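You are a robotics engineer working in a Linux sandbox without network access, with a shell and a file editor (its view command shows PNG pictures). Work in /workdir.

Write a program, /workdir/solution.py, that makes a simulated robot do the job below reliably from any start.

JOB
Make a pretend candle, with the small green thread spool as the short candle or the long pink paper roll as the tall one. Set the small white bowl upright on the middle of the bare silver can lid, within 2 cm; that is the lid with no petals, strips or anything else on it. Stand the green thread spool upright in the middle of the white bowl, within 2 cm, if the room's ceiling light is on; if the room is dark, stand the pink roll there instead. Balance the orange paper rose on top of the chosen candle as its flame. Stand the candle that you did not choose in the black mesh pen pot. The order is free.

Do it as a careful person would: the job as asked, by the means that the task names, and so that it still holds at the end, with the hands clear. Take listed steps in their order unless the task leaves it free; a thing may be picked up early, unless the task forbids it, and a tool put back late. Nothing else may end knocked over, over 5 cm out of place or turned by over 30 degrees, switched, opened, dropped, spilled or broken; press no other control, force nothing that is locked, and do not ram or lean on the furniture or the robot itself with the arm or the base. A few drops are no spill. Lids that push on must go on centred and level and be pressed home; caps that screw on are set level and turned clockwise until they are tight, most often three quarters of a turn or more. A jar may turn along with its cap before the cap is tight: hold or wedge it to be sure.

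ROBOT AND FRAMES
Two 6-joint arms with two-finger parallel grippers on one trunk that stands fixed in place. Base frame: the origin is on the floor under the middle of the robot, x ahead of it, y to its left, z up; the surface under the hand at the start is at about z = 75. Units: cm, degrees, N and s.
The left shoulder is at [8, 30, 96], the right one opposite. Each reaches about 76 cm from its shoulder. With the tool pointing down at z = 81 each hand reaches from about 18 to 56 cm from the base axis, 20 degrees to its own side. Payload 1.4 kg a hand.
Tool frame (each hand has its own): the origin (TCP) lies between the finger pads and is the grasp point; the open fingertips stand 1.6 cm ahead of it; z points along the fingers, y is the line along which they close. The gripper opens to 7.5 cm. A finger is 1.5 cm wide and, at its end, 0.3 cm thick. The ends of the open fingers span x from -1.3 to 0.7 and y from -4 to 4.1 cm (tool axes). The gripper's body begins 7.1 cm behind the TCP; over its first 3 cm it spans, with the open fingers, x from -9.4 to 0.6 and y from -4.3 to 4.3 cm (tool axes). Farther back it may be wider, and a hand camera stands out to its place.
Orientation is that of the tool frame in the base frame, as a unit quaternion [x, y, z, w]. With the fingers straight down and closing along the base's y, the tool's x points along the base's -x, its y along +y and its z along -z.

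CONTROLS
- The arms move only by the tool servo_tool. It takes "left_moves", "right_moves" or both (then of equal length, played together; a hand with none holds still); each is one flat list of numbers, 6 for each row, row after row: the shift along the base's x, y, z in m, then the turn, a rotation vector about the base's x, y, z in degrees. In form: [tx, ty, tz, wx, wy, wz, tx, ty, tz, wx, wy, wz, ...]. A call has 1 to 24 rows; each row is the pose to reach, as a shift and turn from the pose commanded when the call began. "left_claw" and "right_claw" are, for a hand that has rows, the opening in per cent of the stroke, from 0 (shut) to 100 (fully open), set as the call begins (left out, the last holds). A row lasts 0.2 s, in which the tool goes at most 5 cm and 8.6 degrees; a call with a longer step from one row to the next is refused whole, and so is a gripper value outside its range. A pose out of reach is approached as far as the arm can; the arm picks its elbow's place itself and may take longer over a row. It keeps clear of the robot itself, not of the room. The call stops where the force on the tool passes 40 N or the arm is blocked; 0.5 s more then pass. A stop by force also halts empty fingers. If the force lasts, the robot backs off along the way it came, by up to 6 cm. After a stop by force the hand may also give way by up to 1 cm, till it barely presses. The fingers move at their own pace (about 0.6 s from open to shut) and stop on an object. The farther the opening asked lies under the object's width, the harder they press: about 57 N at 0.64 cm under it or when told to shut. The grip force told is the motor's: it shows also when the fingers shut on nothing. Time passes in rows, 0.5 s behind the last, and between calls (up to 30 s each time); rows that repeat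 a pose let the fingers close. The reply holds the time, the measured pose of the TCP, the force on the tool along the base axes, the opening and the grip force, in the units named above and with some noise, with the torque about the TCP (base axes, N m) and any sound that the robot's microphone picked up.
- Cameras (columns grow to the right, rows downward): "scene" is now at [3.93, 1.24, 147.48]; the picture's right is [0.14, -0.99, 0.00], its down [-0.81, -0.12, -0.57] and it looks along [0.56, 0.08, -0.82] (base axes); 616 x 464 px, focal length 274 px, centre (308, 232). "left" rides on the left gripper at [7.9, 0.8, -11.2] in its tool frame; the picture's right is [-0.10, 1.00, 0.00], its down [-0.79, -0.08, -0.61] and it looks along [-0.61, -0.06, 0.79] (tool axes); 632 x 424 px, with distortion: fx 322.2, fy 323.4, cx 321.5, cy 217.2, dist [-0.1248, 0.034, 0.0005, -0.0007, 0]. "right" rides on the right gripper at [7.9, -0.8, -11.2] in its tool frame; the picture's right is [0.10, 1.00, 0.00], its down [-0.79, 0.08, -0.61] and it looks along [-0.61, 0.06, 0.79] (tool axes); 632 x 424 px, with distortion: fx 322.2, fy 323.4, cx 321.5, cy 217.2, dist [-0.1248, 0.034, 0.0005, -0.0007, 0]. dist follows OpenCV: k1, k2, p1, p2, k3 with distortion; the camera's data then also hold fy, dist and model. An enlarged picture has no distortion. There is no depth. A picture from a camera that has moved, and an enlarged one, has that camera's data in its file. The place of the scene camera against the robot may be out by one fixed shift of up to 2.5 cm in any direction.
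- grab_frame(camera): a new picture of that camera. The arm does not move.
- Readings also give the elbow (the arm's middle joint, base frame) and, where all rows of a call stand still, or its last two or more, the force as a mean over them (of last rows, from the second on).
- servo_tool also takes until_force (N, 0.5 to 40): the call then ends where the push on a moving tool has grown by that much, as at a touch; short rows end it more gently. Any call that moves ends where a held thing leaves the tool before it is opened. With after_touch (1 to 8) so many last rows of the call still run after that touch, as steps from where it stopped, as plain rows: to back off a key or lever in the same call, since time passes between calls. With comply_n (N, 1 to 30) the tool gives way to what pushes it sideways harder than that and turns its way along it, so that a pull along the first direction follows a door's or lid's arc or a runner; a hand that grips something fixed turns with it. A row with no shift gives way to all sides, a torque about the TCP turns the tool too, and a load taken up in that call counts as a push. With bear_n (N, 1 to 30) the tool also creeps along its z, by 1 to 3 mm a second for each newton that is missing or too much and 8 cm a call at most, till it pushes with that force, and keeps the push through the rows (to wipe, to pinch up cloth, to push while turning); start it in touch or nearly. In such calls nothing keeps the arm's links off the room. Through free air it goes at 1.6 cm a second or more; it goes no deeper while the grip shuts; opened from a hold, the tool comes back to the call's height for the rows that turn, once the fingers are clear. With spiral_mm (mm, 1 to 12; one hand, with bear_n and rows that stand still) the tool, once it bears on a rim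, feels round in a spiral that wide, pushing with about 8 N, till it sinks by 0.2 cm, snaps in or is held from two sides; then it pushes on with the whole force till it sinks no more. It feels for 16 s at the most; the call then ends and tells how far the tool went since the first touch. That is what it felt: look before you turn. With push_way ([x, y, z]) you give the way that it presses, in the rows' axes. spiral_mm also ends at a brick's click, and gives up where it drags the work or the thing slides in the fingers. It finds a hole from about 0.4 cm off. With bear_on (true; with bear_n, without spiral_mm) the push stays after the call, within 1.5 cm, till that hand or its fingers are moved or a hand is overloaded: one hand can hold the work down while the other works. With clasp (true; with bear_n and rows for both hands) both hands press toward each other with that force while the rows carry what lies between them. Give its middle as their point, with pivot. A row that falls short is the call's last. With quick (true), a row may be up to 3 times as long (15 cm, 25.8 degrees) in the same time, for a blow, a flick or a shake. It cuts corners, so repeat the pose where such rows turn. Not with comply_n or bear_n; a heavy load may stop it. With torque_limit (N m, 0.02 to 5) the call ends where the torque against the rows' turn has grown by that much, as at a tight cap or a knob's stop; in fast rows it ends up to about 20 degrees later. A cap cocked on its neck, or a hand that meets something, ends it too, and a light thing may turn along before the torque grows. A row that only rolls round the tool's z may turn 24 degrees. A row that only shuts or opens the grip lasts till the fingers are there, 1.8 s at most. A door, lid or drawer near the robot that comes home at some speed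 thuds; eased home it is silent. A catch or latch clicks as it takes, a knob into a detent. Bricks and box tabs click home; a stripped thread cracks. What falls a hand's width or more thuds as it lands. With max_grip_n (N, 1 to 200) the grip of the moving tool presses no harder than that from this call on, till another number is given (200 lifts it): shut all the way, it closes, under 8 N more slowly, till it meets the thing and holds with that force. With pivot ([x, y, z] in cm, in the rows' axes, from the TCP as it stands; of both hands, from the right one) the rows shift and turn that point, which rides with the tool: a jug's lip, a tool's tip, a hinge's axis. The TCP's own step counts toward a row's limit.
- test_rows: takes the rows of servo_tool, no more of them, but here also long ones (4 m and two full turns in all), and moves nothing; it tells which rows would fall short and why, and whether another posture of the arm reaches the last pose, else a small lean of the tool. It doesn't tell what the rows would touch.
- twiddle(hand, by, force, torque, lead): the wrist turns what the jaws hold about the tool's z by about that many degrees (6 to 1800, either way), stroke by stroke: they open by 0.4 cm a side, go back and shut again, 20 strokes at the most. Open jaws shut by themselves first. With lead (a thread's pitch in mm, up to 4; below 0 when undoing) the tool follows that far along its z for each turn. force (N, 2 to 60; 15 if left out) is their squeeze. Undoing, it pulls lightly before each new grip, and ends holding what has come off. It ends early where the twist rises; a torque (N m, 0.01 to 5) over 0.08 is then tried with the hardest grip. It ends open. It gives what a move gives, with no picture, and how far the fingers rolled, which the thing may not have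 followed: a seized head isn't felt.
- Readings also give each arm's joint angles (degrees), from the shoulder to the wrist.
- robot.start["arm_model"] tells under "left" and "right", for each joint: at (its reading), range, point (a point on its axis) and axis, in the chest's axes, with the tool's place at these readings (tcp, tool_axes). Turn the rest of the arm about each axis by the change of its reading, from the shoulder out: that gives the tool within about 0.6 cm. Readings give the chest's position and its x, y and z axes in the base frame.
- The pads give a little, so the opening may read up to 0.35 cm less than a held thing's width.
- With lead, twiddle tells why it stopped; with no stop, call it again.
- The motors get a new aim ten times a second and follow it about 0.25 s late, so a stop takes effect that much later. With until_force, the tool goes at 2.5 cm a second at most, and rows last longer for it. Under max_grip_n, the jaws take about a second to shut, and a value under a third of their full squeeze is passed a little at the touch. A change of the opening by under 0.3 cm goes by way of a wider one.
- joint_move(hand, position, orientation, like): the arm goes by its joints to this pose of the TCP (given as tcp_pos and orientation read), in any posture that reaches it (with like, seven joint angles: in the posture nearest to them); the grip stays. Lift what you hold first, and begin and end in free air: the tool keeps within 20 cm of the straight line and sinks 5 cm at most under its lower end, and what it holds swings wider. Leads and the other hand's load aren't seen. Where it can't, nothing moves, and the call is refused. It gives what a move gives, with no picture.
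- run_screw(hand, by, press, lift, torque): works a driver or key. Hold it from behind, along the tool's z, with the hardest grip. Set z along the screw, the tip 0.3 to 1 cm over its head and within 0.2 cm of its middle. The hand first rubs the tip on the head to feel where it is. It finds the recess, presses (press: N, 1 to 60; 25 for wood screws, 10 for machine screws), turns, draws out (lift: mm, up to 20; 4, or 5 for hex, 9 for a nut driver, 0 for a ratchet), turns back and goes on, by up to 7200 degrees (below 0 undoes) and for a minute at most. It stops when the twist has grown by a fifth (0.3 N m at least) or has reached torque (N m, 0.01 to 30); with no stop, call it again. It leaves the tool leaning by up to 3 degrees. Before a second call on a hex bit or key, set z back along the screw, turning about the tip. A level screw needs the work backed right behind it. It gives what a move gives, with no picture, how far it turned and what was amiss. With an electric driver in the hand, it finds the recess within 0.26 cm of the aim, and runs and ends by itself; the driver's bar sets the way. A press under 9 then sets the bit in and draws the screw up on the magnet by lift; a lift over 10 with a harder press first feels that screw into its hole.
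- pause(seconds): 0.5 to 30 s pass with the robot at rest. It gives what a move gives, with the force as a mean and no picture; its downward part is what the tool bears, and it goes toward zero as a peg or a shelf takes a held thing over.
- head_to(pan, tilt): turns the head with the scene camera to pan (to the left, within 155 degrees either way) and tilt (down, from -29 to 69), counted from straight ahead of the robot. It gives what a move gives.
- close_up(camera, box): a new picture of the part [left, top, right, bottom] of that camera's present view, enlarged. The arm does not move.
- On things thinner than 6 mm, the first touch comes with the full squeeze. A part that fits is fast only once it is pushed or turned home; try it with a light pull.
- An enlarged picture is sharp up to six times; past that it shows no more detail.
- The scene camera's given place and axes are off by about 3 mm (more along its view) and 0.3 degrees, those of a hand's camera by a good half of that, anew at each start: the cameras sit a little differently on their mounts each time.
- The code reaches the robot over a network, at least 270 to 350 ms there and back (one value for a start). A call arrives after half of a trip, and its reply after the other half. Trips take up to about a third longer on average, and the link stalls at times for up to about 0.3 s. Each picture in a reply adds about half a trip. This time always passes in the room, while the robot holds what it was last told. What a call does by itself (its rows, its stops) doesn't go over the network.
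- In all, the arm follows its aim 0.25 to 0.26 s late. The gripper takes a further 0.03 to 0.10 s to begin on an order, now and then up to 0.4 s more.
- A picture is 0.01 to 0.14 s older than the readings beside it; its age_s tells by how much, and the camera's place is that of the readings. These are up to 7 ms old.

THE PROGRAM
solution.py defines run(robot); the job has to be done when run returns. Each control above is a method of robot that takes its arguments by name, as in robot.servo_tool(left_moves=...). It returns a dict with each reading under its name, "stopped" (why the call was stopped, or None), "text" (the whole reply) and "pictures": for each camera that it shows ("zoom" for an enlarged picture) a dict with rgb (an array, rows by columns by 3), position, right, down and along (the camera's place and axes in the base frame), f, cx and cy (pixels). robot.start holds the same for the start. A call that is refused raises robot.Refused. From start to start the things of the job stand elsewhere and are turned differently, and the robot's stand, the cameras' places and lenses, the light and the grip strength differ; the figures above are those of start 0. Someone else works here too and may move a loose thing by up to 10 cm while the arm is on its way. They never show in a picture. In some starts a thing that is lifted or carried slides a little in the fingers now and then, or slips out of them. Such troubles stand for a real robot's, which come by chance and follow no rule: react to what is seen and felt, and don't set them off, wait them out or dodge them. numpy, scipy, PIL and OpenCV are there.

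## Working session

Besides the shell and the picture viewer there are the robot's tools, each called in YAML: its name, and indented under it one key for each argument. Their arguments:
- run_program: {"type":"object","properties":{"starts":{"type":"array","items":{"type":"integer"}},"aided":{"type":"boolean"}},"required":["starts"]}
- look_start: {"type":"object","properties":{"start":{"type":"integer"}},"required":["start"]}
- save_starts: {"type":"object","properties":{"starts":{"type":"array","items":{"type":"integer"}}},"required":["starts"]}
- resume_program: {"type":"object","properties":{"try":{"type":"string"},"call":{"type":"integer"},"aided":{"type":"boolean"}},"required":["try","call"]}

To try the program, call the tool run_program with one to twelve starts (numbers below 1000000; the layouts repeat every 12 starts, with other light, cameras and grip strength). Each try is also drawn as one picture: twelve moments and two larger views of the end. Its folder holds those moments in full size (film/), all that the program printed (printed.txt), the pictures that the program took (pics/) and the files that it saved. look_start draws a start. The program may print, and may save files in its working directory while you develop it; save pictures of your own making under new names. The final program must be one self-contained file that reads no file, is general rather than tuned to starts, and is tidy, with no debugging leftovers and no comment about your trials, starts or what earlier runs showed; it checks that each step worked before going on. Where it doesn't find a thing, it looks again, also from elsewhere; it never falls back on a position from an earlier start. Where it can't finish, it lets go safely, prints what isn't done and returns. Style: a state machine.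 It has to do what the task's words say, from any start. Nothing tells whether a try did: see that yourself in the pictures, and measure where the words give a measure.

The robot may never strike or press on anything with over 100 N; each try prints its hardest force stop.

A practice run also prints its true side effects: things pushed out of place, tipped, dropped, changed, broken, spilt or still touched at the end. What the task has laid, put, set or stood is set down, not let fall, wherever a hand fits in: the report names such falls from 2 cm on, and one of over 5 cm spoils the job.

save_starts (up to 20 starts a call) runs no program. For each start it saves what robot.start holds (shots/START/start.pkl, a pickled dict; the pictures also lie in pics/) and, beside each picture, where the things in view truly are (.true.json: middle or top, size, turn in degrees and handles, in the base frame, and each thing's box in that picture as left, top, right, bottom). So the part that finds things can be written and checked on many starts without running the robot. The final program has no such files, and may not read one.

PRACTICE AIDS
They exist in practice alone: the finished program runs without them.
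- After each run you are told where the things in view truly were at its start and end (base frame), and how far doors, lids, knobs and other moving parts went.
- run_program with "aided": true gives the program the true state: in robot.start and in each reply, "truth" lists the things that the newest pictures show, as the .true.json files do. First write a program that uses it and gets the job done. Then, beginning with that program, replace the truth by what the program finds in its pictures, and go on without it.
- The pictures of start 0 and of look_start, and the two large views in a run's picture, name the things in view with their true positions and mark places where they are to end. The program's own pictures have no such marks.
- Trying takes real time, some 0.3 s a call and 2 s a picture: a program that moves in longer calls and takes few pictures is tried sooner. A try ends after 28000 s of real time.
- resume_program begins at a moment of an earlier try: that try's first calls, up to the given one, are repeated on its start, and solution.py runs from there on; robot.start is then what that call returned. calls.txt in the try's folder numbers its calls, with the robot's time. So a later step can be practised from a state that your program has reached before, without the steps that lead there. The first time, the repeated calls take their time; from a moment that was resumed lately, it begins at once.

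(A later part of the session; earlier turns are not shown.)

View /workdir/pics/a.png

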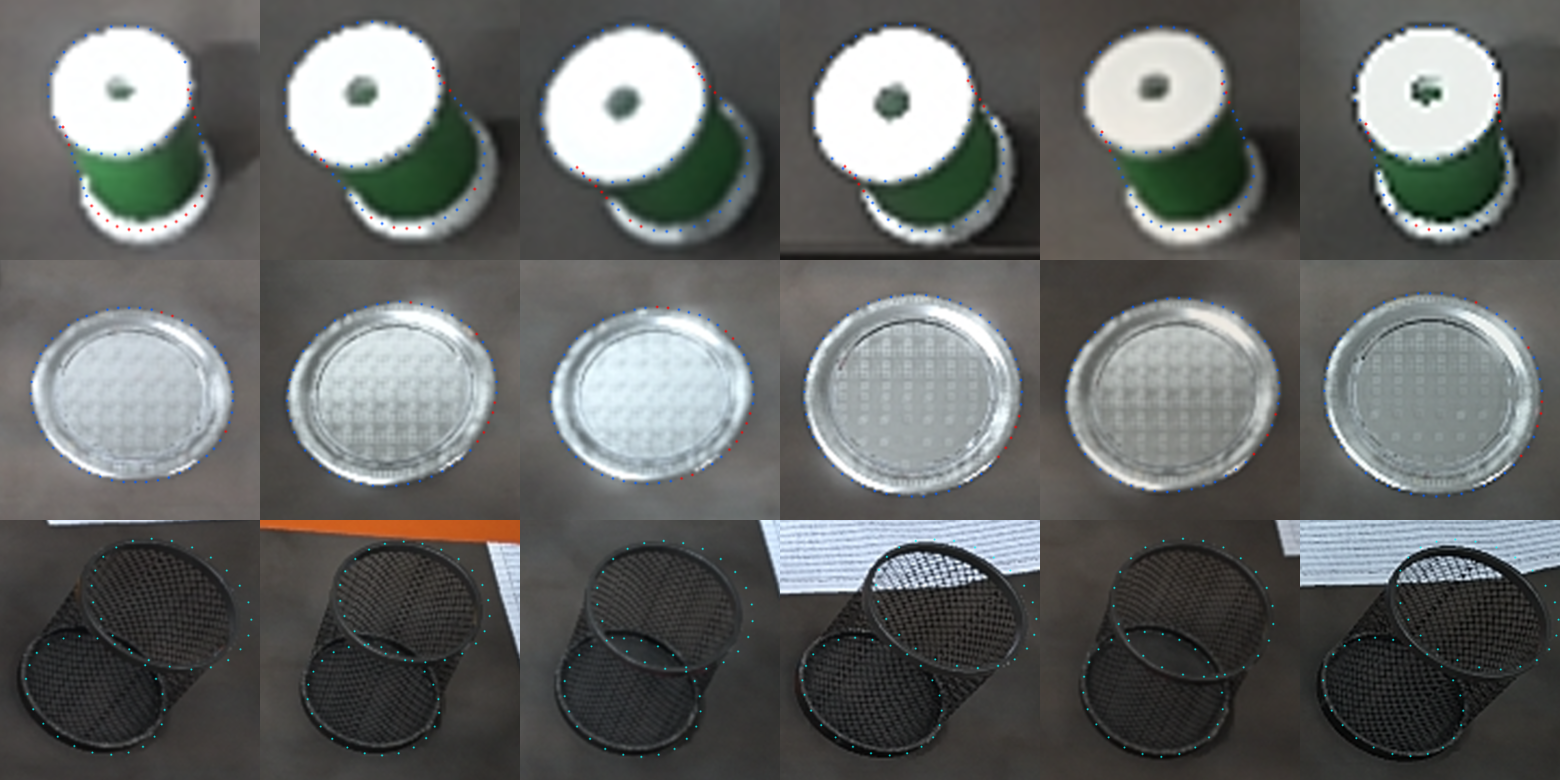

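```bash
cd /workdir; ls -la . src dev runs | head -120; cat src/a_geometry.py
```

```text
.:
total 36
drwxr-xr-x  8 agent agent 4096 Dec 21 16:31 .
drwxr-xr-x 22 root  root  4096 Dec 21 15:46 ..
drwxr-xr-x  3 agent agent 4096 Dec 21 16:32 dev
drwxr-xr-x  2 agent agent 4096 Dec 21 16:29 pics
drwxr-xr-x 22 agent agent 4096 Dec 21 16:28 runs
drwxr-xr-x 42 agent agent 4096 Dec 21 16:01 shots
-rw-r--r--  1 agent agent  663 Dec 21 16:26 solution.py
drwxr-xr-x  2 agent agent 4096 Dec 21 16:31 src
drwxr-xr-x  3 agent agent 4096 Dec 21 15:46 start0

dev:
total 72
drwxr-xr-x 3 agent agent  4096 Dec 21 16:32 .
drwxr-xr-x 8 agent agent  4096 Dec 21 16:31 ..
drwxr-xr-x 2 agent agent  4096 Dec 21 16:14 __pycache__
-rw-r--r-- 1 agent agent    40 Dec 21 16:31 build.sh
-rw-r--r-- 1 agent agent  1078 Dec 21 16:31 draw.py
-rw-r--r-- 1 agent agent  2947 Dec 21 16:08 lib.py
-rw-r--r-- 1 agent agent 25370 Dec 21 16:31 main.py
-rw-r--r-- 1 agent agent   544 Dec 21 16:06 mont.py
-rw-r--r-- 1 agent agent  2217 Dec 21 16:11 pnp.py
-rw-r--r-- 1 agent agent   799 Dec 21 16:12 t1.py
-rw-r--r-- 1 agent agent  1113 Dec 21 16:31 t2.py
-rw-r--r-- 1 agent agent  1027 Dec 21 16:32 t3.py

runs:
total 88
drwxr-xr-x 22 agent agent 4096 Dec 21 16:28 .
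drwxr-xr-x  8 agent agent 4096 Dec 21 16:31 ..
drwxr-xr-x  3 agent agent 4096 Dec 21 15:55 002_start7
drwxr-xr-x  4 agent agent 4096 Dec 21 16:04 004_start0
drwxr-xr-x  4 agent agent 4096 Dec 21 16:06 005_start0
drwxr-xr-x  4 agent agent 4096 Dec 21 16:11 006_start0
drwxr-xr-x  4 agent agent 4096 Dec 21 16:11 006_start12
drwxr-xr-x  4 agent agent 4096 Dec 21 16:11 006_start24
drwxr-xr-x  4 agent agent 4096 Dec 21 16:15 007_start0
drwxr-xr-x  4 agent agent 4096 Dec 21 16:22 008_start0
drwxr-xr-x  4 agent agent 4096 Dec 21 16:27 009_start0
drwxr-xr-x  4 agent agent 4096 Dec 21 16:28 009_start1
drwxr-xr-x  4 agent agent 4096 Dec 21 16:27 009_start10
drwxr-xr-x  4 agent agent 4096 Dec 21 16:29 009_start11
drwxr-xr-x  4 agent agent 4096 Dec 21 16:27 009_start2
drwxr-xr-x  4 agent agent 4096 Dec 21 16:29 009_start3
drwxr-xr-x  4 agent agent 4096 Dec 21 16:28 009_start4
drwxr-xr-x  4 agent agent 4096 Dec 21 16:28 009_start5
drwxr-xr-x  4 agent agent 4096 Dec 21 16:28 009_start6
drwxr-xr-x  4 agent agent 4096 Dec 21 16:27 009_start7
drwxr-xr-x  4 agent agent 4096 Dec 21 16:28 009_start8
drwxr-xr-x  4 agent agent 4096 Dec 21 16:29 009_start9

src:
total 36
drwxr-xr-x 2 agent agent  4096 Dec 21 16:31 .
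drwxr-xr-x 8 agent agent  4096 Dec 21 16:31 ..
-rw-r--r-- 1 agent agent  9915 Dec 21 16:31 a_geometry.py
-rw-r--r-- 1 agent agent 15455 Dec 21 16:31 b_vision.py
"""Build a pretend candle on the bare can lid and stand the spare candle in the pen pot.

The head camera surveys the table, and the hand cameras tie each hand to what was surveyed.
A state machine then moves one thing at a time and checks the result with a new survey.
Lengths are in cm and angles in degrees.
"""
from dataclasses import dataclass
from itertools import product

import cv2
import numpy as np
from scipy import ndimage
from scipy.spatial.transform import Rotation

TABLE = 75.0
X, Y, UP = np.eye(3)
FINGERS_DOWN = np.diag([-1.0, 1.0, -1.0])


# ---------------------------------------------------------------- geometry

def norm(v):
    return np.linalg.norm(v, axis=-1)


def unit(v):
    return v / np.maximum(norm(v), 1e-9)[..., None]


def turn(vector):
    return Rotation.from_rotvec(np.array(vector, float), degrees=True).as_matrix()


def turn_vector(matrix):
    return Rotation.from_matrix(matrix).as_rotvec(degrees=True)


def angle_between(a, b):
    return np.degrees(np.arccos(np.clip(np.sum(a * b, axis=-1), -1, 1)))


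def across(axis):
    """A unit vector at right angles to axis, level where that is possible."""
    return unit(np.cross(UP if abs(axis[2]) < 0.9 else X, axis))


def swing(a, b):
    """The shortest turn that takes the direction a to b."""
    hinge = np.cross(a, b)
    return turn((unit(hinge) if norm(hinge) > 1e-6 else across(a)) * angle_between(a, b))


def apart(a, b):
    """Level distance between two points."""
    return norm((a - b)[..., :2])


def heading(angle):
    return turn(UP * angle) @ X


@dataclass
class Pose:
    """A place p and an orientation R, or a stack of them."""
    p: np.ndarray
    R: np.ndarray

    @staticmethod
    def about(pivot, shift, rotation):
        R = turn(rotation)
        return Pose(pivot + shift - R @ pivot, R)

    def __getitem__(self, index):
        return Pose(self.p[index], self.R[index])

    def __matmul__(self, other):
        return Pose(self.p + self.R @ other.p, self.R @ other.R)

    def inverse(self):
        return Pose(-self.R.T @ self.p, self.R.T)

    def shifted(self, shift):
        return Pose(self.p + shift, self.R)

    def apply(self, points):
        return points @ np.swapaxes(self.R, -1, -2) + self.p[..., None, :]

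    def way_back(self):
        """The direction in which an open hand comes to a thing and leaves it."""
        return unit(UP - self.R[..., 2])


def join(*paths):
    return Pose(np.concatenate([path.p for path in paths]),
                np.concatenate([path.R for path in paths]))


def line(start, end):
    rotation = turn_vector(end.R @ start.R.T)
    count = 2 + int(max(norm(end.p - start.p) / 1.5, norm(rotation) / 5))
    share = np.linspace(0, 1, count)[:, None]
    return Pose(start.p + share * (end.p - start.p), turn(share * rotation) @ start.R)


# ---------------------------------------------------------------- the things and the hand

@dataclass(frozen=True)
class Shape:
    """A body of revolution, measured up its axis from the middle of its foot."""
    radius: float
    height: float
    solids: tuple          # rings of material: inner radius, outer radius, from, to
    outlines: tuple = ()   # tint, (radius, height) at both ends, lowest height that shows well
    roughness: float = 0.04
    floor: float = 0.0     # height at which another thing stands in or on it


SHAPES = {
    'lid': Shape(4.75, 0.2, ((0, 4.75, 0, 0.2),),
                 (('bright', (4.75, 0), (4.75, 0.2), 0),), floor=0.15),
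    'bowl': Shape(4.95, 3.7, ((0, 2.9, 0, 0.7), (2.7, 4.1, 0.6, 1.4), (4.0, 4.6, 1.3, 2.6),
                              (4.3, 4.95, 2.6, 3.7)),
                  (('bright', (4.3, 1.3), (4.95, 3.65), 3.6),), floor=0.7),
    'spool': Shape(1.4, 4.3, ((0, 1.4, 0, 0.35), (0, 1.3, 0.35, 3.95), (0, 1.4, 3.95, 4.3)),
                   (('green', (1.3, 0.55), (1.3, 3.75), 0), ('bright', (1.4, 3.95), (1.4, 4.3), 0)),
                   floor=4.3),
    'rose': Shape(2.6, 2.4, ((0, 2.4, 0, 2.3),),
                  (('orange', (2.15, 0), (2.4, 2.1), 0),), roughness=0.2),
    'roll': Shape(1.1, 20.4, ((0, 1.1, 0, 20.4),),
                  (('pink', (1.1, 0), (1.1, 20.4), 0),), floor=20.4),
    'pot': Shape(4.0, 9.8, ((0, 4.0, 0, 0.7), (3.7, 4.0, 0, 9.8)), floor=0.7),
}


@dataclass
class Thing:
    name: str
    foot: np.ndarray
    axis: np.ndarray

    @staticmethod
    def centred(name, middle, axis):
        return Thing(name, middle - axis * SHAPES[name].height / 2, axis)

    @property
    def shape(self):
        return SHAPES[self.name]

    @property
    def middle(self):
        return self.foot + self.axis * self.shape.height / 2

    @property
    def seat(self):
        """Where the foot of another thing comes to rest in or on this one."""
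        return self.foot + self.axis * self.shape.floor

    @property
    def tilt(self):
        return angle_between(self.axis, UP)

    def moved(self, pose):
        return Thing(self.name, pose.p + pose.R @ self.foot, pose.R @ self.axis)

    def flipped(self):
        return Thing.centred(self.name, self.middle, -self.axis)

    def spokes(self, angles):
        first = across(self.axis)
        return np.outer(np.cos(angles), first) + np.outer(np.sin(angles), np.cross(self.axis, first))

    def ring(self, radius, height, count=24):
        angles = np.linspace(0, 2 * np.pi, count, endpoint=False)
        return self.foot + height * self.axis + radius * self.spokes(angles)

    def points(self):
        return np.concatenate([self.ring(radius, height, 6 + 2 * int(radius))
                               for _, radius, low, high in self.shape.solids
                               for height in np.linspace(low, high, 2 + int((high - low) / 2))])

    def distance(self, points):
        """Distance of points from the thing's material, below zero inside it."""
        offset = points - self.foot
        h = offset @ self.axis
        r = np.sqrt(np.maximum(np.sum(offset * offset, axis=-1) - h * h, 0))
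        nearest = np.inf
        for inner, outer, low, high in self.shape.solids:
            dr = np.maximum(r - outer, inner - r) if inner else r - outer
            dh = np.maximum(h - high, low - h)
            gap = np.hypot(np.maximum(dr, 0), np.maximum(dh, 0)) + np.minimum(np.maximum(dr, dh), 0)
            nearest = np.minimum(nearest, gap)
        return nearest

    def outline(self, eye, lower, upper, lowest):
        """Points and outward normals on the outline that a cone of the thing shows to eye."""
        (r0, h0), (r1, h1) = lower, upper
        offset = eye - self.foot
        eye_height = offset @ self.axis
        eye_radius = norm(offset - eye_height * self.axis)
        first = across(self.axis)
        facing = np.arctan2(offset @ np.cross(self.axis, first), offset @ first)
        limit = (r0 + (r1 - r0) / (h1 - h0) * (eye_height - h0)) / max(eye_radius, 1e-6)
        angles = np.linspace(0, 2 * np.pi, 24 + 8 * int(r1), endpoint=False)
        wall_seen = np.cos(angles - facing) > limit
        points, tangents = [], []
        for radius, height, end_seen in ((r0, h0, eye_height < h0), (r1, h1, eye_height > h1)):
            if height >= lowest:
                spokes = self.spokes(angles[wall_seen != end_seen])
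                points.append(self.foot + height * self.axis + radius * spokes)
                tangents.append(np.cross(self.axis, spokes))
        if abs(limit) < 1 and h0 >= lowest and h1 - h0 > 1:
            share = np.linspace(0.1, 0.9, 5 + int(1.2 * (h1 - h0)))[:, None]
            for spoke in self.spokes(facing + np.array([-1, 1]) * np.arccos(limit)):
                rise = (h1 - h0) * self.axis + (r1 - r0) * spoke
                points.append(self.foot + h0 * self.axis + r0 * spoke + share * rise)
                tangents.append(np.tile(rise, (len(share), 1)))
        points, tangents = np.concatenate(points), np.concatenate(tangents)
        normals = unit(np.cross(tangents, points - eye))
        outward = points - self.foot - (h0 + h1) / 2 * self.axis
        return points, normals * np.sign(np.sum(normals * outward, axis=1))[:, None]


# Cross sections of a finger in tool axes: z, smallest x, thickness.
FINGER = ((1.6, -1.3, 0.3), (0.8, -1.9, 0.4), (0, -2.6, 0.6), (-1, -3.5, 0.9), (-2, -4.5, 1.4),
          (-3, -6.0, 2.0), (-4, -8.0, 2.6), (-5, -9.8, 2.9), (-7.1, -9.8, 2.9))
FINGER_EDGE = 0.7
# Body, wrist, camera bracket and camera as boxes in tool axes: lowest and highest corner.
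HAND_BOXES = (((-9.4, -4.5, -10.1), (0.6, 4.5, -7.1)), ((-7.6, -3.3, -25), (-1.1, 3.3, -10.1)),
              ((-1.1, -1.5, -13), (7, 1.5, -11)), ((6.2, -2.8, -14), (10.4, 2.8, -9.8)))
LENS = np.array([7.9, 0.0, -11.2])


def hand_points(opening):
    """Points on the hand's surface, in tool axes."""
    points = [(x, side * (opening / 2 + y), z) for z, back, thickness in FINGER
              for x in np.linspace(back, FINGER_EDGE, 3) for side in (-1, 1) for y in (0, thickness)]
    for low, high in HAND_BOXES:
        points += product(*(np.linspace(a, b, 2 + int((b - a) / 5)) for a, b in zip(low, high)))
    return np.array(points)


def hand_hides(pose, opening, eye, points, margin):
    """Which points the hand at pose hides from eye."""
    boxes = list(HAND_BOXES)
    for (front, _, _), (z, back, thickness) in zip(FINGER, FINGER[1:]):
        for near in (opening / 2, -opening / 2 - thickness):
            boxes.append(((back, near, z), (FINGER_EDGE, near + thickness, front)))
    into_tool = pose.inverse()
    eye, points = into_tool.apply(eye[None])[0], into_tool.apply(points)
    if norm(eye - LENS) < 3:
        del boxes[2:4]
    walls = np.array(boxes) + np.array([-margin, margin])[:, None]
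    crossings = (walls - eye)[None] / (points - eye + 1e-9)[:, None, None]
    enter, leave = crossings.min(axis=2).max(axis=2), crossings.max(axis=2).min(axis=2)
    return np.any((enter < leave) & (enter < 1) & (leave > 0), axis=1)
```

```bash
cd /workdir; cat src/b_vision.py; cat dev/lib.py dev/t2.py dev/t3.py dev/draw.py dev/build.sh
```

```text
# ---------------------------------------------------------------- pictures

EDGE_STEP = {'bright': 0.06, 'pink': 0.1, 'orange': 0.1, 'green': 0.05}
TINT_LEVEL = {'pink': 0.22, 'orange': 0.3, 'green': 0.12}


class View:
    """A picture with its camera, and the hands (pose, opening) that may be in it."""

    def __init__(self, picture, correction, hands=()):
        self.rgb = picture['rgb'].astype(np.float32)
        self.size = np.array(self.rgb.shape[1::-1])
        axes = np.array([picture['right'], picture['down'], picture['along']]).T
        self.camera = correction @ Pose(np.array(picture['position']), axes)
        self.focal = np.array([picture['f'], picture.get('fy', picture['f'])])
        self.centre = np.array([picture['cx'], picture['cy']]) - 0.5
        self.distortion = picture.get('dist', (0, 0))[:2]
        self.hands = hands
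        self.tints = {}

    @property
    def eye(self):
        return self.camera.p

    def depth(self, points):
        return (points - self.eye) @ self.camera.R[:, 2]

    def scale(self, point):
        """Pixels per cm at a point."""
        return self.focal[0] / max(self.depth(point), 5.0)

    def project(self, points):
        local = (points - self.eye) @ self.camera.R
        flat = local[..., :2] / np.maximum(local[..., 2:], 1.0)
        r2 = np.sum(flat * flat, axis=-1, keepdims=True)
        return self.centre + self.focal * flat * (1 + r2 * (self.distortion[0] + r2 * self.distortion[1]))

    def at_height(self, pixels, z):
        """Where pixels of an undistorted picture lie, if they lie at the height z."""
        flat = (pixels - self.centre) / self.focal
        rays = flat @ self.camera.R[:, :2].T + self.camera.R[:, 2]
        return self.eye + rays * (z - self.eye[2]) / np.minimum(rays[..., 2:], -0.05)

    def shows(self, points, border=4):
        pixels = self.project(points)
        return np.all((pixels > border) & (pixels < self.size - border), axis=-1) & (self.depth(points) > 3)

    def tint(self, name):
        """How bright, pink, orange or green each pixel is, on a scale of about 0 to 1."""
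        if not self.tints:
            r, g, b = cv2.split(cv2.GaussianBlur(self.rgb, (0, 0), 0.7))
            level = np.maximum(np.maximum(r, g), b) + 25
            tints = {'bright': np.minimum(g, (r + b) / 2) / 255,
                     'pink': np.minimum(r - g, 2 * b - 1.4 * g) / level,
                     'orange': np.minimum(np.minimum(r - b, 3 * (g - b)), 2 * (r - g)) / level,
                     'green': (g - np.maximum(r, b)) / level,
                     'colourful': (level - 25 - np.minimum(np.minimum(r, g), b)) / level}
            self.tints = {key: np.maximum(value, 0) for key, value in tints.items()}
        return self.tints[name]


def sample(image, pixels):
    grid = np.atleast_2d(pixels[..., 0]).astype(np.float32), np.atleast_2d(pixels[..., 1]).astype(np.float32)
    values = cv2.remap(image, *grid, cv2.INTER_LINEAR, borderMode=cv2.BORDER_REPLICATE)
    return values.reshape(pixels.shape[:-1])


class Contour:
    """The part of a thing's outline that a view should show."""

    def __init__(self, view, thing, others):
        self.view, self.thing = view, thing
        self.scale = view.scale(thing.middle)
        parts = [thing.outline(view.eye, *outline[1:]) for outline in thing.shape.outlines]
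        points, normals = (np.concatenate(column) for column in zip(*parts))
        part = np.concatenate([np.full(len(p), i) for i, (p, _) in enumerate(parts)])
        seen = view.shows(points)
        beside = points + 0.12 * normals
        sight = beside[:, None] + unit(view.eye - beside)[:, None] * np.arange(0.15, 14, 0.2)[:, None]
        if len(parts) > 1:
            seen &= thing.distance(sight).min(axis=1) > 0.04
        for other in others:
            if other.name not in (thing.name, 'lid'):
                seen &= other.distance(sight[:, 2:]).min(axis=1) > 0.12
        for pose, opening in view.hands:
            seen &= ~hand_hides(pose, opening, view.eye, points, 0.15 + 3 / self.scale)
        self.points, self.part = points[seen], part[seen]
        self.pixels = view.project(self.points)
        along = view.project(self.points + 0.01 * np.cross(normals[seen], unit(self.points - view.eye)))
        outward = view.project(self.points + 0.01 * normals[seen]) - self.pixels
        self.normals = unit((along - self.pixels) @ np.array([[0, 1], [-1, 0]]))
        self.normals *= np.sign(np.sum(self.normals * outward, axis=1))[:, None]
        self.noise = 0.7 + thing.shape.roughness * self.scale
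        self.usable = np.sum(self.part == 0) >= 6

    def steps(self, shifts, width):
        """How much the tint falls outwards across the outline, at shifted places, in least steps."""
        result = np.zeros(shifts.shape[:2])
        for index, (name, *_) in enumerate(self.thing.shape.outlines):
            rows = self.part == index
            if rows.any():
                places = self.pixels[rows, None] + shifts[rows]
                step = width * self.normals[rows, None]
                image = self.view.tint(name)
                result[rows] = (sample(image, places - step) - sample(image, places + step)) / EDGE_STEP[name]
        return result

    def slide(self, reach):
        """Offsets along the normals from sliding the whole outline to where it fits best."""
        span = np.linspace(-reach, reach, 31)
        shifts = np.array(list(product(span, span)))
        steps = self.steps(np.broadcast_to(shifts, (len(self.points), *shifts.shape)), 2 + reach / 12)
        fit = np.clip(steps, -3, 3).mean(axis=0) - 0.4 * (norm(shifts) / reach) ** 2
        return self.normals @ shifts[fit.argmax()], np.full(len(self.points), fit.max() > 0.8)

    def edges(self, reach):
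        """Offsets along the normals to the strongest edges nearby, and where there is one."""
        span = np.arange(-np.ceil(reach), np.ceil(reach) + 0.1, 0.25)
        steps = self.steps(self.normals[:, None] * span[:, None], 1.0)
        best = np.argmax(steps * (1 - 0.3 * (span / span[-1]) ** 2), axis=1)
        found = (steps[np.arange(len(best)), best] > 1) & (best > 0) & (best < len(span) - 1)
        return span[best], found

    def support(self):
        """The share of the outline that the picture bears out, or None if too little is in view."""
        if not self.usable:
            return None
        offsets, found = self.edges(2.5 * self.noise + 1)
        return float(np.mean((found & (np.abs(offsets) < 0.3 + 1.5 * self.noise))[self.part == 0]))


def register(view, things, others, pivot, spread, reach, axes=np.eye(3)):
    """The rigid motion of things that fits their outlines to the view.

    spread is the expected size of the three shifts and the three turns about pivot, along axes;
    reach is how far the outlines may be off, in cm.
    """
    weight = np.diag(1 / np.square(spread))
    state = np.zeros(6)
    for stage in range(5):
        motion = Pose.about(pivot, axes @ state[:3], axes @ state[3:])
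        moved = [thing.moved(motion) for thing in things]
        fixed = [other for other in others if all(other.name != thing.name for thing in things)]
        rows = []
        for thing in moved:
            contour = Contour(view, thing, moved + fixed)
            if not contour.usable:
                continue
            slack = max(contour.noise, reach * contour.scale * (0.1, 0.1, 0.04, 0, 0)[stage])
            offsets, found = (contour.slide(max(reach * contour.scale, 4)) if stage == 0
                              else contour.edges(2.5 * slack + 1))
            arms = contour.points - pivot - axes @ state[:3]
            moves = [*axes.T, *(np.radians(np.cross(axis, arms)) for axis in axes.T)]
            slopes = [np.sum((view.project(contour.points + 0.01 * move) - contour.pixels)
                             * contour.normals, axis=1) / 0.01 for move in moves]
            share = min(1.0, 12 / len(offsets))
            rows.append(np.column_stack([*slopes, offsets, np.full(len(offsets), slack), found * share]))
        if not rows:
            break
        table = np.concatenate(rows)
        slopes, (offsets, slack, share) = table[:, :6], table[:, 6:].T
        change = np.zeros(6)
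        for widen in (8, 4, 2, 1, 1, 1):
            trust = share / (slack ** 2 + ((offsets - slopes @ change) / widen) ** 2)
            change = np.linalg.solve(slopes.T * trust @ slopes + weight,
                                     slopes.T * trust @ offsets - weight @ state)
        state += change
    return Pose.about(pivot, axes @ state[:3], axes @ state[3:])


# How freely a thing is fitted: shifts along and turns about the base axes.
RESTING = (3, 3, 0.01, 0.01, 0.01, 20)
LOOSE = (1.5, 1.5, 0.7, 12, 12, 12)
SURE = 0.6


def refit(view, thing, others, spread=RESTING, reach=1.0, axes=np.eye(3)):
    """The thing as the view shows it, and the support for that."""
    thing = thing.moved(register(view, [thing], others, thing.middle, spread, reach, axes))
    return thing, Contour(view, thing, others).support()


# ---------------------------------------------------------------- finding things

CELL = 0.25
GRID = np.stack(np.meshgrid(np.arange(16, 70, CELL), np.arange(-62, 62, CELL), indexing='ij'), axis=-1)


def grid_at(z):
    return np.dstack([GRID, np.full(GRID.shape[:2], z)])


def ring_mean(image, radius):
    """The mean of a map of the table round a circle about each cell."""
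    span = np.arange(-int(radius / CELL) - 2, int(radius / CELL) + 3)
    kernel = np.maximum(1 - np.abs(np.hypot(*np.meshgrid(span, span)) - radius / CELL), 0)
    return cv2.filter2D(image, -1, (kernel / kernel.sum()).astype(np.float32))


def peaks(score, least, count):
    cells = np.argwhere((score == ndimage.maximum_filter(score, 17)) & (score > least))
    return sorted(map(tuple, cells), key=lambda cell: -score[cell])[:count]


def table_level(view):
    return float(np.median(view.tint('bright')))


def find_pot(view):
    """The pen pot and its score: two thin dark rings, one over the other, on a dark foot."""
    shape = SHAPES['pot']
    bright = view.tint('bright')
    size = 2 * int(0.55 * view.scale(view.at_height(view.size / 2, TABLE))) + 1
    closed = cv2.morphologyEx(bright, cv2.MORPH_CLOSE, cv2.getStructuringElement(cv2.MORPH_ELLIPSE, (size, size)))
    lines = np.minimum((closed - bright) / (closed + 0.02), 0.35)
    scores = []
    for height, radius in ((shape.height - 0.25, 3.85), (0.5, 3.7)):
        grid = grid_at(TABLE + height)
        flat = sample(lines, view.project(grid)) * view.shows(grid).astype(np.float32)
        scores.append(ring_mean(flat, radius) - ring_mean(flat, radius + 0.9))
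    foot = ring_mean(sample(bright, view.project(grid)), 2.5)
    score = np.minimum(*scores) + (scores[0] + scores[1]) / 2
    score[(foot > 1.3 * table_level(view)) | ~view.shows(grid, 30)] = 0
    cell = np.unravel_index(score.argmax(), score.shape)
    return Thing('pot', grid_at(TABLE)[cell], UP), float(score[cell])


def looks_like(view, thing):
    """Tell the smooth white bowl from the ridged lid, and both from anything coloured."""
    bright = view.tint('bright')
    height = thing.shape.height
    rings = np.array([view.project(thing.ring(radius, height, 36)) for radius in np.arange(3.0, 4.35, 0.15)])
    values = sample(bright, rings)
    ridges = np.median(np.abs(np.diff(values, 2, axis=0)).mean(axis=0) / (values.mean(axis=0) + 0.01))
    if np.median(values) < 1.3 * table_level(view):
        return False
    if thing.name == 'bowl':
        return ridges < 0.025 and np.median(sample(view.tint('colourful'), rings)) < 0.22
    face = np.array([view.project(thing.ring(radius, height, 36)) for radius in (0.5, 1.5, 2.5, 3.5)])
    return ridges >= 0.025 and np.mean(sample(view.tint('colourful'), face) > 0.35) < 0.04


def disc_guesses(view, name):
    shape = SHAPES[name]
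    flat = np.log(sample(view.tint('bright'), view.project(grid_at(TABLE + shape.height))) + 0.05)
    score = ring_mean(flat, shape.radius - 0.6) - ring_mean(flat, shape.radius + 0.6)
    score[~view.shows(grid_at(TABLE + shape.height), 30)] = 0
    return [Thing(name, grid_at(TABLE)[cell], UP) for cell in peaks(score, 0.25, 3)]


def blobs(view, tint, smallest, largest):
    """The pixels of each patch of a tint whose area, in square cm, is within the limits."""
    labels, count = ndimage.label(view.tint(tint) > TINT_LEVEL[tint], np.ones((3, 3)))
    sizes = np.bincount(labels.ravel())
    patches = []
    for label in 1 + np.argsort(-sizes[1:])[:12]:
        pixels = np.argwhere(labels == label)[:, ::-1].astype(float)
        place = view.at_height(pixels.mean(axis=0), TABLE + 2)
        if smallest < len(pixels) / view.scale(place) ** 2 < largest and place[0] < GRID[-1, 0, 0]:
            patches.append(pixels)
    return patches


def ground_under(point, name, world):
    """The height at which a thing with its middle over point would rest."""
    for holder, within in (('bowl', 3.0), ('pot', 3.0), ('lid', 4.0)):
        if holder != name and holder in world and apart(point, world[holder].foot) < within:
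            return world[holder].seat[2]
    return TABLE


def resting(view, name, pixel, axis, world):
    """The thing with its middle at pixel, standing or lying on what is below it."""
    rise = SHAPES[name].height / 2 if abs(axis[2]) > 0.5 else SHAPES[name].radius
    ground = ground_under(view.at_height(pixel, TABLE + rise), name, world)
    return Thing.centred(name, view.at_height(pixel, ground + rise), axis)


def guesses(view, name, world):
    """Poses in which the view may be showing the thing."""
    if name in ('bowl', 'lid'):
        found = disc_guesses(view, name)
        return [Thing(name, np.append(g.foot[:2], ground_under(g.foot, name, world) if name == 'bowl' else TABLE), UP)
                for g in found]
    found = []
    if name == 'roll':
        for pixels in blobs(view, 'pink', 15, 70):
            places = view.at_height(pixels, TABLE + SHAPES[name].radius)
            middle = places.mean(axis=0)
            axis = np.linalg.svd(places - middle, full_matrices=False)[2][0]
            ends = np.percentile((places - middle) @ axis, (1, 99))
            found.append(Thing.centred(name, middle + axis * ends.mean(), axis))
    elif name == 'rose':
        found = [resting(view, name, pixels.mean(axis=0), UP, world) for pixels in blobs(view, 'orange', 7, 36)]
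    else:
        for pixels in blobs(view, 'green', 0.4, 13):
            pixel = pixels.mean(axis=0)
            found.append(resting(view, name, pixel, UP, world))
            found += [resting(view, name, pixel, heading(angle), world) for angle in range(0, 180, 30)]
    return found


def find(views, name, world):
    """Search the views for a thing; None if none of them shows it for sure."""
    if name == 'pot':
        pot, score = max(map(find_pot, views), key=lambda result: result[1])
        return pot if score > 0.08 else None
    best, best_support = None, SURE
    others = list(world.values())
    for view in views:
        for guess in guesses(view, name, world):
            thing, support = refit(view, guess, others, reach=1.5)
            if support is None or not view.shows(thing.points(), 2).all():
                continue
            if support > best_support and (name not in ('bowl', 'lid') or looks_like(view, thing)):
                best, best_support = thing, support
    return best
import numpy as np, cv2, pickle
from scipy.spatial.transform import Rotation as Rot
def rotv(v): return Rot.from_rotvec(np.asarray(v,float),degrees=True).as_matrix()
def vecr(R): return Rot.from_matrix(R).as_rotvec(degrees=True)
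DOWN=np.diag([-1.,1,-1])
def tool(yaw,tilt=0,side=0): return rotv([0,0,yaw])@rotv([side,0,0])@rotv([0,-tilt,0])@DOWN
class Kin:
    def __init__(s,m,chest):
        k=[0,1,3,4,5,6]
        s.at=np.array(m['at'])[k]; s.rng=np.array(m['range'])[k]; s.pt=np.array(m['point'])[k]+chest; s.ax=np.array(m['axis'])[k]
        s.ax/=np.linalg.norm(s.ax,axis=1)[:,None]
        s.tcp=np.array(m['tcp'])+chest; u,_,v=np.linalg.svd(np.array(m['tool_axes']).T); s.R=u@v
    def fk(s,q):
        R=np.eye(3);t=np.zeros(3);P=[];A=[]
        for i in range(6):
            P.append(R@s.pt[i]+t);A.append(R@s.ax[i])
            Q=cv2.Rodrigues(s.ax[i]*np.radians(q[i]-s.at[i]))[0]
            t=t+R@(s.pt[i]-Q@s.pt[i]);R=R@Q
        return R@s.tcp+t,R@s.R,np.array(P),np.array(A)
    def ik(s,p,R,q=None):
        q=np.array(s.at if q is None else q,float)
        for it in range(60):
            p1,R1,P,A=s.fk(q)
            e=np.r_[p-p1,20*cv2.Rodrigues(R@R1.T)[0].ravel()]
            if np.linalg.norm(e)<0.02: break
            J=np.r_[np.cross(A,p1-P).T,20*A.T]
            d=np.degrees(np.linalg.solve(J.T@J+0.5*np.eye(6),J.T@e)); d*=min(1,20/np.abs(d).max())
            q=np.clip(q+d,s.rng[:,0],s.rng[:,1])
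        return q,np.linalg.norm(e),np.minimum(q-s.rng[:,0],s.rng[:,1]-q).min()
class Bot:
    def __init__(s,robot):
        s.r=robot; s.last=dict(robot.start); s.log=[]
    def upd(s,r):
        s.last.update({k:v for k,v in r.items() if k!='pictures'}); return r
    def pose(s,h): return np.array(s.last[h+'_tcp_pos']),Rot.from_quat(s.last[h+'_orientation']).as_matrix()
    def rel(s,h,d,w=(0,0,0),step=3.,hold=0,**kw):
        d=np.array(d,float);w=np.array(w,float)
        n=int(max(1,np.ceil(np.linalg.norm(d)/step),np.ceil(np.linalg.norm(w)/8.)))
        n=min(n,24-hold)
        rows=[np.r_[d/100,w]*min(1,(i+1)/n) for i in range(n+hold)]
        if 'claw' in kw: kw[h+'_claw']=kw.pop('claw')
        return s.upd(s.r.servo_tool(**{h+'_moves':[float(x) for x in np.ravel(rows)]},**kw))
    def go(s,h,p,R=None,**kw):
        p0,R0=s.pose(h)
        return s.rel(h,np.array(p)-p0,(0,0,0) if R is None else vecr(R@R0.T),**kw)
    def snap(s,c,tag='',box=None):
        r=s.r.grab_frame(camera=c) if box is None else s.r.close_up(camera=c,box=[int(b) for b in box])
        p=list(r['pictures'].values())[0]
        s.log.append(dict(cam=c,tag=tag,pic=p,state={k:v for k,v in s.last.items() if k not in('pictures','truth')},truth=r.get('truth')))
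        return p
    def save(s): pickle.dump(s.log,open('log.pkl','wb'))
    def show(s,h,tag=''):
        p,R=s.pose(h); l=s.last
        print(tag,l['clock'],p.round(2),'F',l[h+'_ft_force'],'w',l[h+'_gripper_width'],l[h+'_gripper_force'],l['stopped'] or '')
import sys,pickle,time; sys.path.insert(0,'/workdir/dev')
import main as m, numpy as np
from draw import *
np.set_printoptions(suppress=True,linewidth=200)
I=m.Pose(np.zeros(3),np.eye(3))
for s in range(12):
    L=pickle.load(open(f'runs/009_start{s}/log.pkl','rb')); T=truth(m,L[0]['truth'])
    V=[m.View(e['pic'],I) for e in L if e['tag']=='tile']; W={}; t0=time.time()
    for n in('pot','lid','bowl','spool','rose','roll'):
        t=m.find(V,n,W)
        if t: W[n]=t
    E={n:(W[n].middle-T[n].middle)[:2] for n in W}; md=np.median(list(E.values()),0)
    z={}
    for n in('lid','bowl','roll'):
        if n in W:
            v=max(V,key=lambda v:v.shows(W[n].points()).mean()); z[n]=round(float(m.refit(v,W[n],[],(5,5,5,.01,.01,20))[0].middle[2]-W[n].middle[2]),1)
    print(s,md.round(1),' '.join(f'{n}{(E[n]-md).round(1)}' if n in E else n+' MISSING' for n in T),z,round(time.time()-t0,1),[round(m.find_pot(v)[1],2) for v in V], round(W['spool'].tilt) if 'spool' in W else '')
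    if s in(9,):
        cv2.imwrite('pics/a.png',np.hstack([overlay(m,v,list(W.values()),1.4)[:600] for v in V])[...,::-1])
import sys,pickle,time; sys.path.insert(0,'/workdir/dev')
import main as m, numpy as np
from draw import *
np.set_printoptions(suppress=True,linewidth=200)
I=m.Pose(np.zeros(3),np.eye(3)); rows=[[],[],[]]
for s in (2,3,5,9,11,7):
    L=pickle.load(open(f'runs/009_start{s}/log.pkl','rb')); T=truth(m,L[0]['truth'])
    V=[m.View(e['pic'],I) for e in L if e['tag']=='tile']
    lid=m.find(V,'lid',{}); d=lid.middle-T['lid'].middle; d[2]=0
    for k,(n,v,h) in enumerate((('spool',V[1],22),('lid',V[1],48),('pot',V[0],60))):
        t=T[n].moved(m.Pose(d,np.eye(3)))
        if n=='spool':
            t,su=m.refit(v,t,[]); u=v.project(t.middle).astype(int); print(s,su,v.tint('green')[u[1]-20:u[1]+20,u[0]-20:u[0]+20].max(),len(m.blobs(v,'green',.4,13)))
        u=v.project(t.middle).astype(int); up=int(np.ceil(130/h)); im=overlay(m,v,[t],up)
        rows[k].append(cv2.resize(cv2.getRectSubPix(im,(2*h*up,2*h*up),tuple(map(float,u*up))),(260,260)))
cv2.imwrite('pics/a.png',np.vstack([np.hstack(r) for r in rows])[...,::-1])
import cv2,numpy as np
def overlay(m,view,things,up=1):
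    im=cv2.resize(view.rgb.astype(np.uint8),None,fx=up,fy=up,interpolation=cv2.INTER_CUBIC)
    for t in things:
        if t.name=='pot':
            for P in(t.ring(4,9.8),t.ring(3.9,0)):
                for u in view.project(P): cv2.circle(im,tuple(((u+.5)*up-.5).round().astype(int)),1,(0,255,255),-1)
            continue
        c=m.Contour(view,t,things)
        if not len(c.points): continue
        o,f=c.edges(2.5*c.noise+1)
        for u,oo,ff in zip(c.pixels,o,f):
            cv2.circle(im,tuple(((u+.5)*up-.5).round().astype(int)),1,(0,90,255) if ff and abs(oo)<.3+1.5*c.noise else (255,0,0),-1)
    return im
NAMES={'bowl':'bowl','bare can lid':'lid','thread spool':'spool','paper rose':'rose','paper roll':'roll','pen pot':'pot'}
def truth(m,T):
    W={}
    for t in T:
        if t['name'] in NAMES:
            n=NAMES[t['name']]
            W[n]=m.Thing.centred(n,np.array(t['centre']),m.heading(t['yaw']) if n=='roll' else m.UP)
            if n!='roll': W[n].foot[2]=t['foot_top_z'][0]
    return W
cd /workdir; cat src/*.py > dev/main.py
```

```bash
cd /workdir; cat solution.py; python3 - <<'E'
import pickle
L=pickle.load(open('runs/009_start0/log.pkl','rb'))
import json
for t in L[0]['truth']: print(t)
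s=pickle.load(open('shots/0/start.pkl','rb'))
print(s.keys())
print(s['arm_model'])
print(s['text'][:1500])
E
```

```text
import sys; sys.path.insert(0,'/workdir/dev')
from lib import *
from pnp import proj
def run(robot):
    b=Bot(robot)
    for h,s in(('left',1),('right',-1)):
        b.rel(h,(0,0,6)); b.go(h,(27,44*s,101),tool(25*s,15))
    robot.head_to(pan=0,tilt=60)
    p=b.snap('scene','raw')
    for y0,y1 in((-54,12),(-12,54)):
        u=proj(p,np.array([[x,y,75.] for x in(20,70) for y in(y0,y1)]))
        b.snap('scene','tile',np.r_[np.maximum(u.min(0),0),np.minimum(u.max(0),[616,464])])
    T={t['name']:t for t in b.log[0]['truth']}
    u,v=proj(p,np.array([T['pen pot']['centre']]))[0]; k=p['f']*0.2
    b.snap('scene','pot',[u-k,v-.75*k,u+k,v+.75*k])
    b.save()
{'name': 'bowl', 'centre': [44.2, 21.2, 76.9], 'size': [10.0, 9.8, 3.7], 'yaw': -67.0, 'tilt': 0, 'foot_top_z': [75.0, 78.7]}
{'name': 'bare can lid', 'centre': [49.7, 6.2, 75.1], 'size': [9.5, 9.5, 0.2], 'yaw': 176.0, 'tilt': 0, 'foot_top_z': [75.0, 75.2]}
{'name': 'thread spool', 'centre': [37.5, 8.9, 77.1], 'size': [2.8, 2.8, 4.3], 'yaw': 36.0, 'tilt': 0, 'foot_top_z': [75.0, 79.3]}
{'name': 'bead bowl', 'top': [44.2, 21.2, 75.7], 'size': [4.7, 4.7], 'yaw': -67.0}
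{'name': 'paper rose', 'centre': [55.6, -3.0, 76.2], 'size': [5.2, 5.2, 2.4], 'yaw': -34.0, 'tilt': 0, 'foot_top_z': [75.0, 77.4]}
{'name': 'paper roll', 'centre': [41.4, -7.6, 76.1], 'size': [20.4, 2.2, 2.2], 'yaw': 39.0, 'tilt': 0, 'foot_top_z': [75.0, 77.2]}
{'name': 'pen pot', 'centre': [50.8, -26.4, 79.9], 'size': [8.0, 8.0, 9.8], 'yaw': -47.0, 'tilt': 0, 'foot_top_z': [75.0, 84.8]}
{'name': 'water bowl', 'centre': [44.0, 56.0, 77.8], 'size': [16.4, 16.0, 5.6], 'yaw': -90.0, 'tilt': 0, 'foot_top_z': [75.0, 80.6]}
{'name': 'hot glue stick', 'centre': [68.1, 38.8, 88.4], 'moves': 'slides', 'axis': [0.98, 0.17, 0.0], 'now': 0.0, 'shut_open': [0.0, 4.4]}
dict_keys(['stopped', 'text', 'clock', 'left_tcp_pos', 'left_orientation', 'left_ft_force', 'left_torque', 'left_gripper_width', 'left_gripper_force', 'left_joint angles', 'left_elbow', 'right_tcp_pos', 'right_orientation', 'right_ft_force', 'right_torque', 'right_gripper_width', 'right_gripper_force', 'right_joint angles', 'right_elbow', 'chest position', 'chest axes', 'head pan, tilt', 'pictures', 'arm_model'])
{'left': {'at': [0.13, 26.69, 0.0, 93.18, 59.95, 90.39, -0.31], 'range': [[-148.0, 173.0], [-88.0, 118.0], [0.0, 0.0], [2.0, 175.0], [-88.0, 88.0], [2.0, 178.0], [-118.0, 118.0]], 'point': [[6.0, 30.0, -4.09], [8.0, 29.99, 0.0], [8.0, 29.99, 0.0], [19.86, 29.97, 23.59], [44.09, 29.91, 16.59], [48.07, 29.9, 9.2], [44.13, 29.93, 5.66]], 'axis': [[0.0, 0.0, -1.0], [0.0023, 1.0, 0.0], [0.0, 0.0, 0.0], [0.0023, 1.0, 0.0], [0.0023, 1.0, 0.0], [1.0, -0.0023, 0.0032], [-0.0033, -0.0068, 1.0]], 'slides': [False, False, False, False, False, False, False], 'tcp': [39.77, 30.06, -7.45], 'tool_axes': [[-1.0, 0.0078, -0.0032], [0.0078, 0.9999, 0.0068], [0.0033, 0.0068, -1.0]]}, 'right': {'at': [-0.26, 26.71, 0.0, 93.34, 59.82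, 90.27, -0.22], 'range': [[-148.0, 173.0], [-88.0, 118.0], [0.0, 0.0], [2.0, 175.0], [-88.0, 88.0], [2.0, 178.0], [-118.0, 118.0]], 'point': [[6.0, -30.0, -4.09], [8.0, -30.01, 0.0], [8.0, -30.01, 0.0], [19.86, -30.06, 23.58], [44.08, -30.17, 16.51], [48.04, -30.19, 9.12], [44.1, -30.19, 5.58]], 'axis': [[0.0, 0.0, 1.0], [0.0046, 1.0, 0.0], [0.0, 0.0, 0.0], [0.0046, 1.0, 0.0], [0.0046, 1.0, 0.0], [-1.0, 0.0046, -0.0022], [0.0022, -0.0048, -1.0]], 'slides': [False, False, False, False, False, False, False], 'tcp': [39.73, -30.25, -7.53], 'tool_axes': [[-1.0, 0.0008, -0.0022], [0.0008, 1.0, -0.0048], [0.0022, -0.0048, -1.0]]}}
clock: 0.0
left_tcp_pos: [39.78, 30.06, 88.55]
left_orientation: [0.004, 1.0, 0.004, 0.002]
left_ft_force: [-0.1, -0.3, 0.4]
left_torque: [0.04, -0.02, -0.01]
left_gripper_width: 7.49
left_gripper_force: 0.1
left_joint angles: [0.1, 26.7, 0.0, 93.2, 59.9, 90.4, -0.3]
left_elbow: [19.84, 29.93, 119.69]
right_tcp_pos: [39.73, -30.23, 88.47]
right_orientation: [0.0, 1.0, -0.003, 0.001]
right_ft_force: [0.2, 0.2, 0.4]
right_torque: [-0.01, 0.03, -0.01]
right_gripper_width: 7.49
right_gripper_force: 0.2
right_joint angles: [-0.3, 26.7, 0.0, 93.3, 59.8, 90.3, -0.2]
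right_elbow: [19.92, -30.14, 119.5]
chest position: [0.01, 0.0, 95.99]
chest axes: [[1.0, 0.0, 0.0], [0.0, 1.0, 0.0], [0.0, 0.0, 1.0]]
head pan, tilt: [8.3, 55.2]
```

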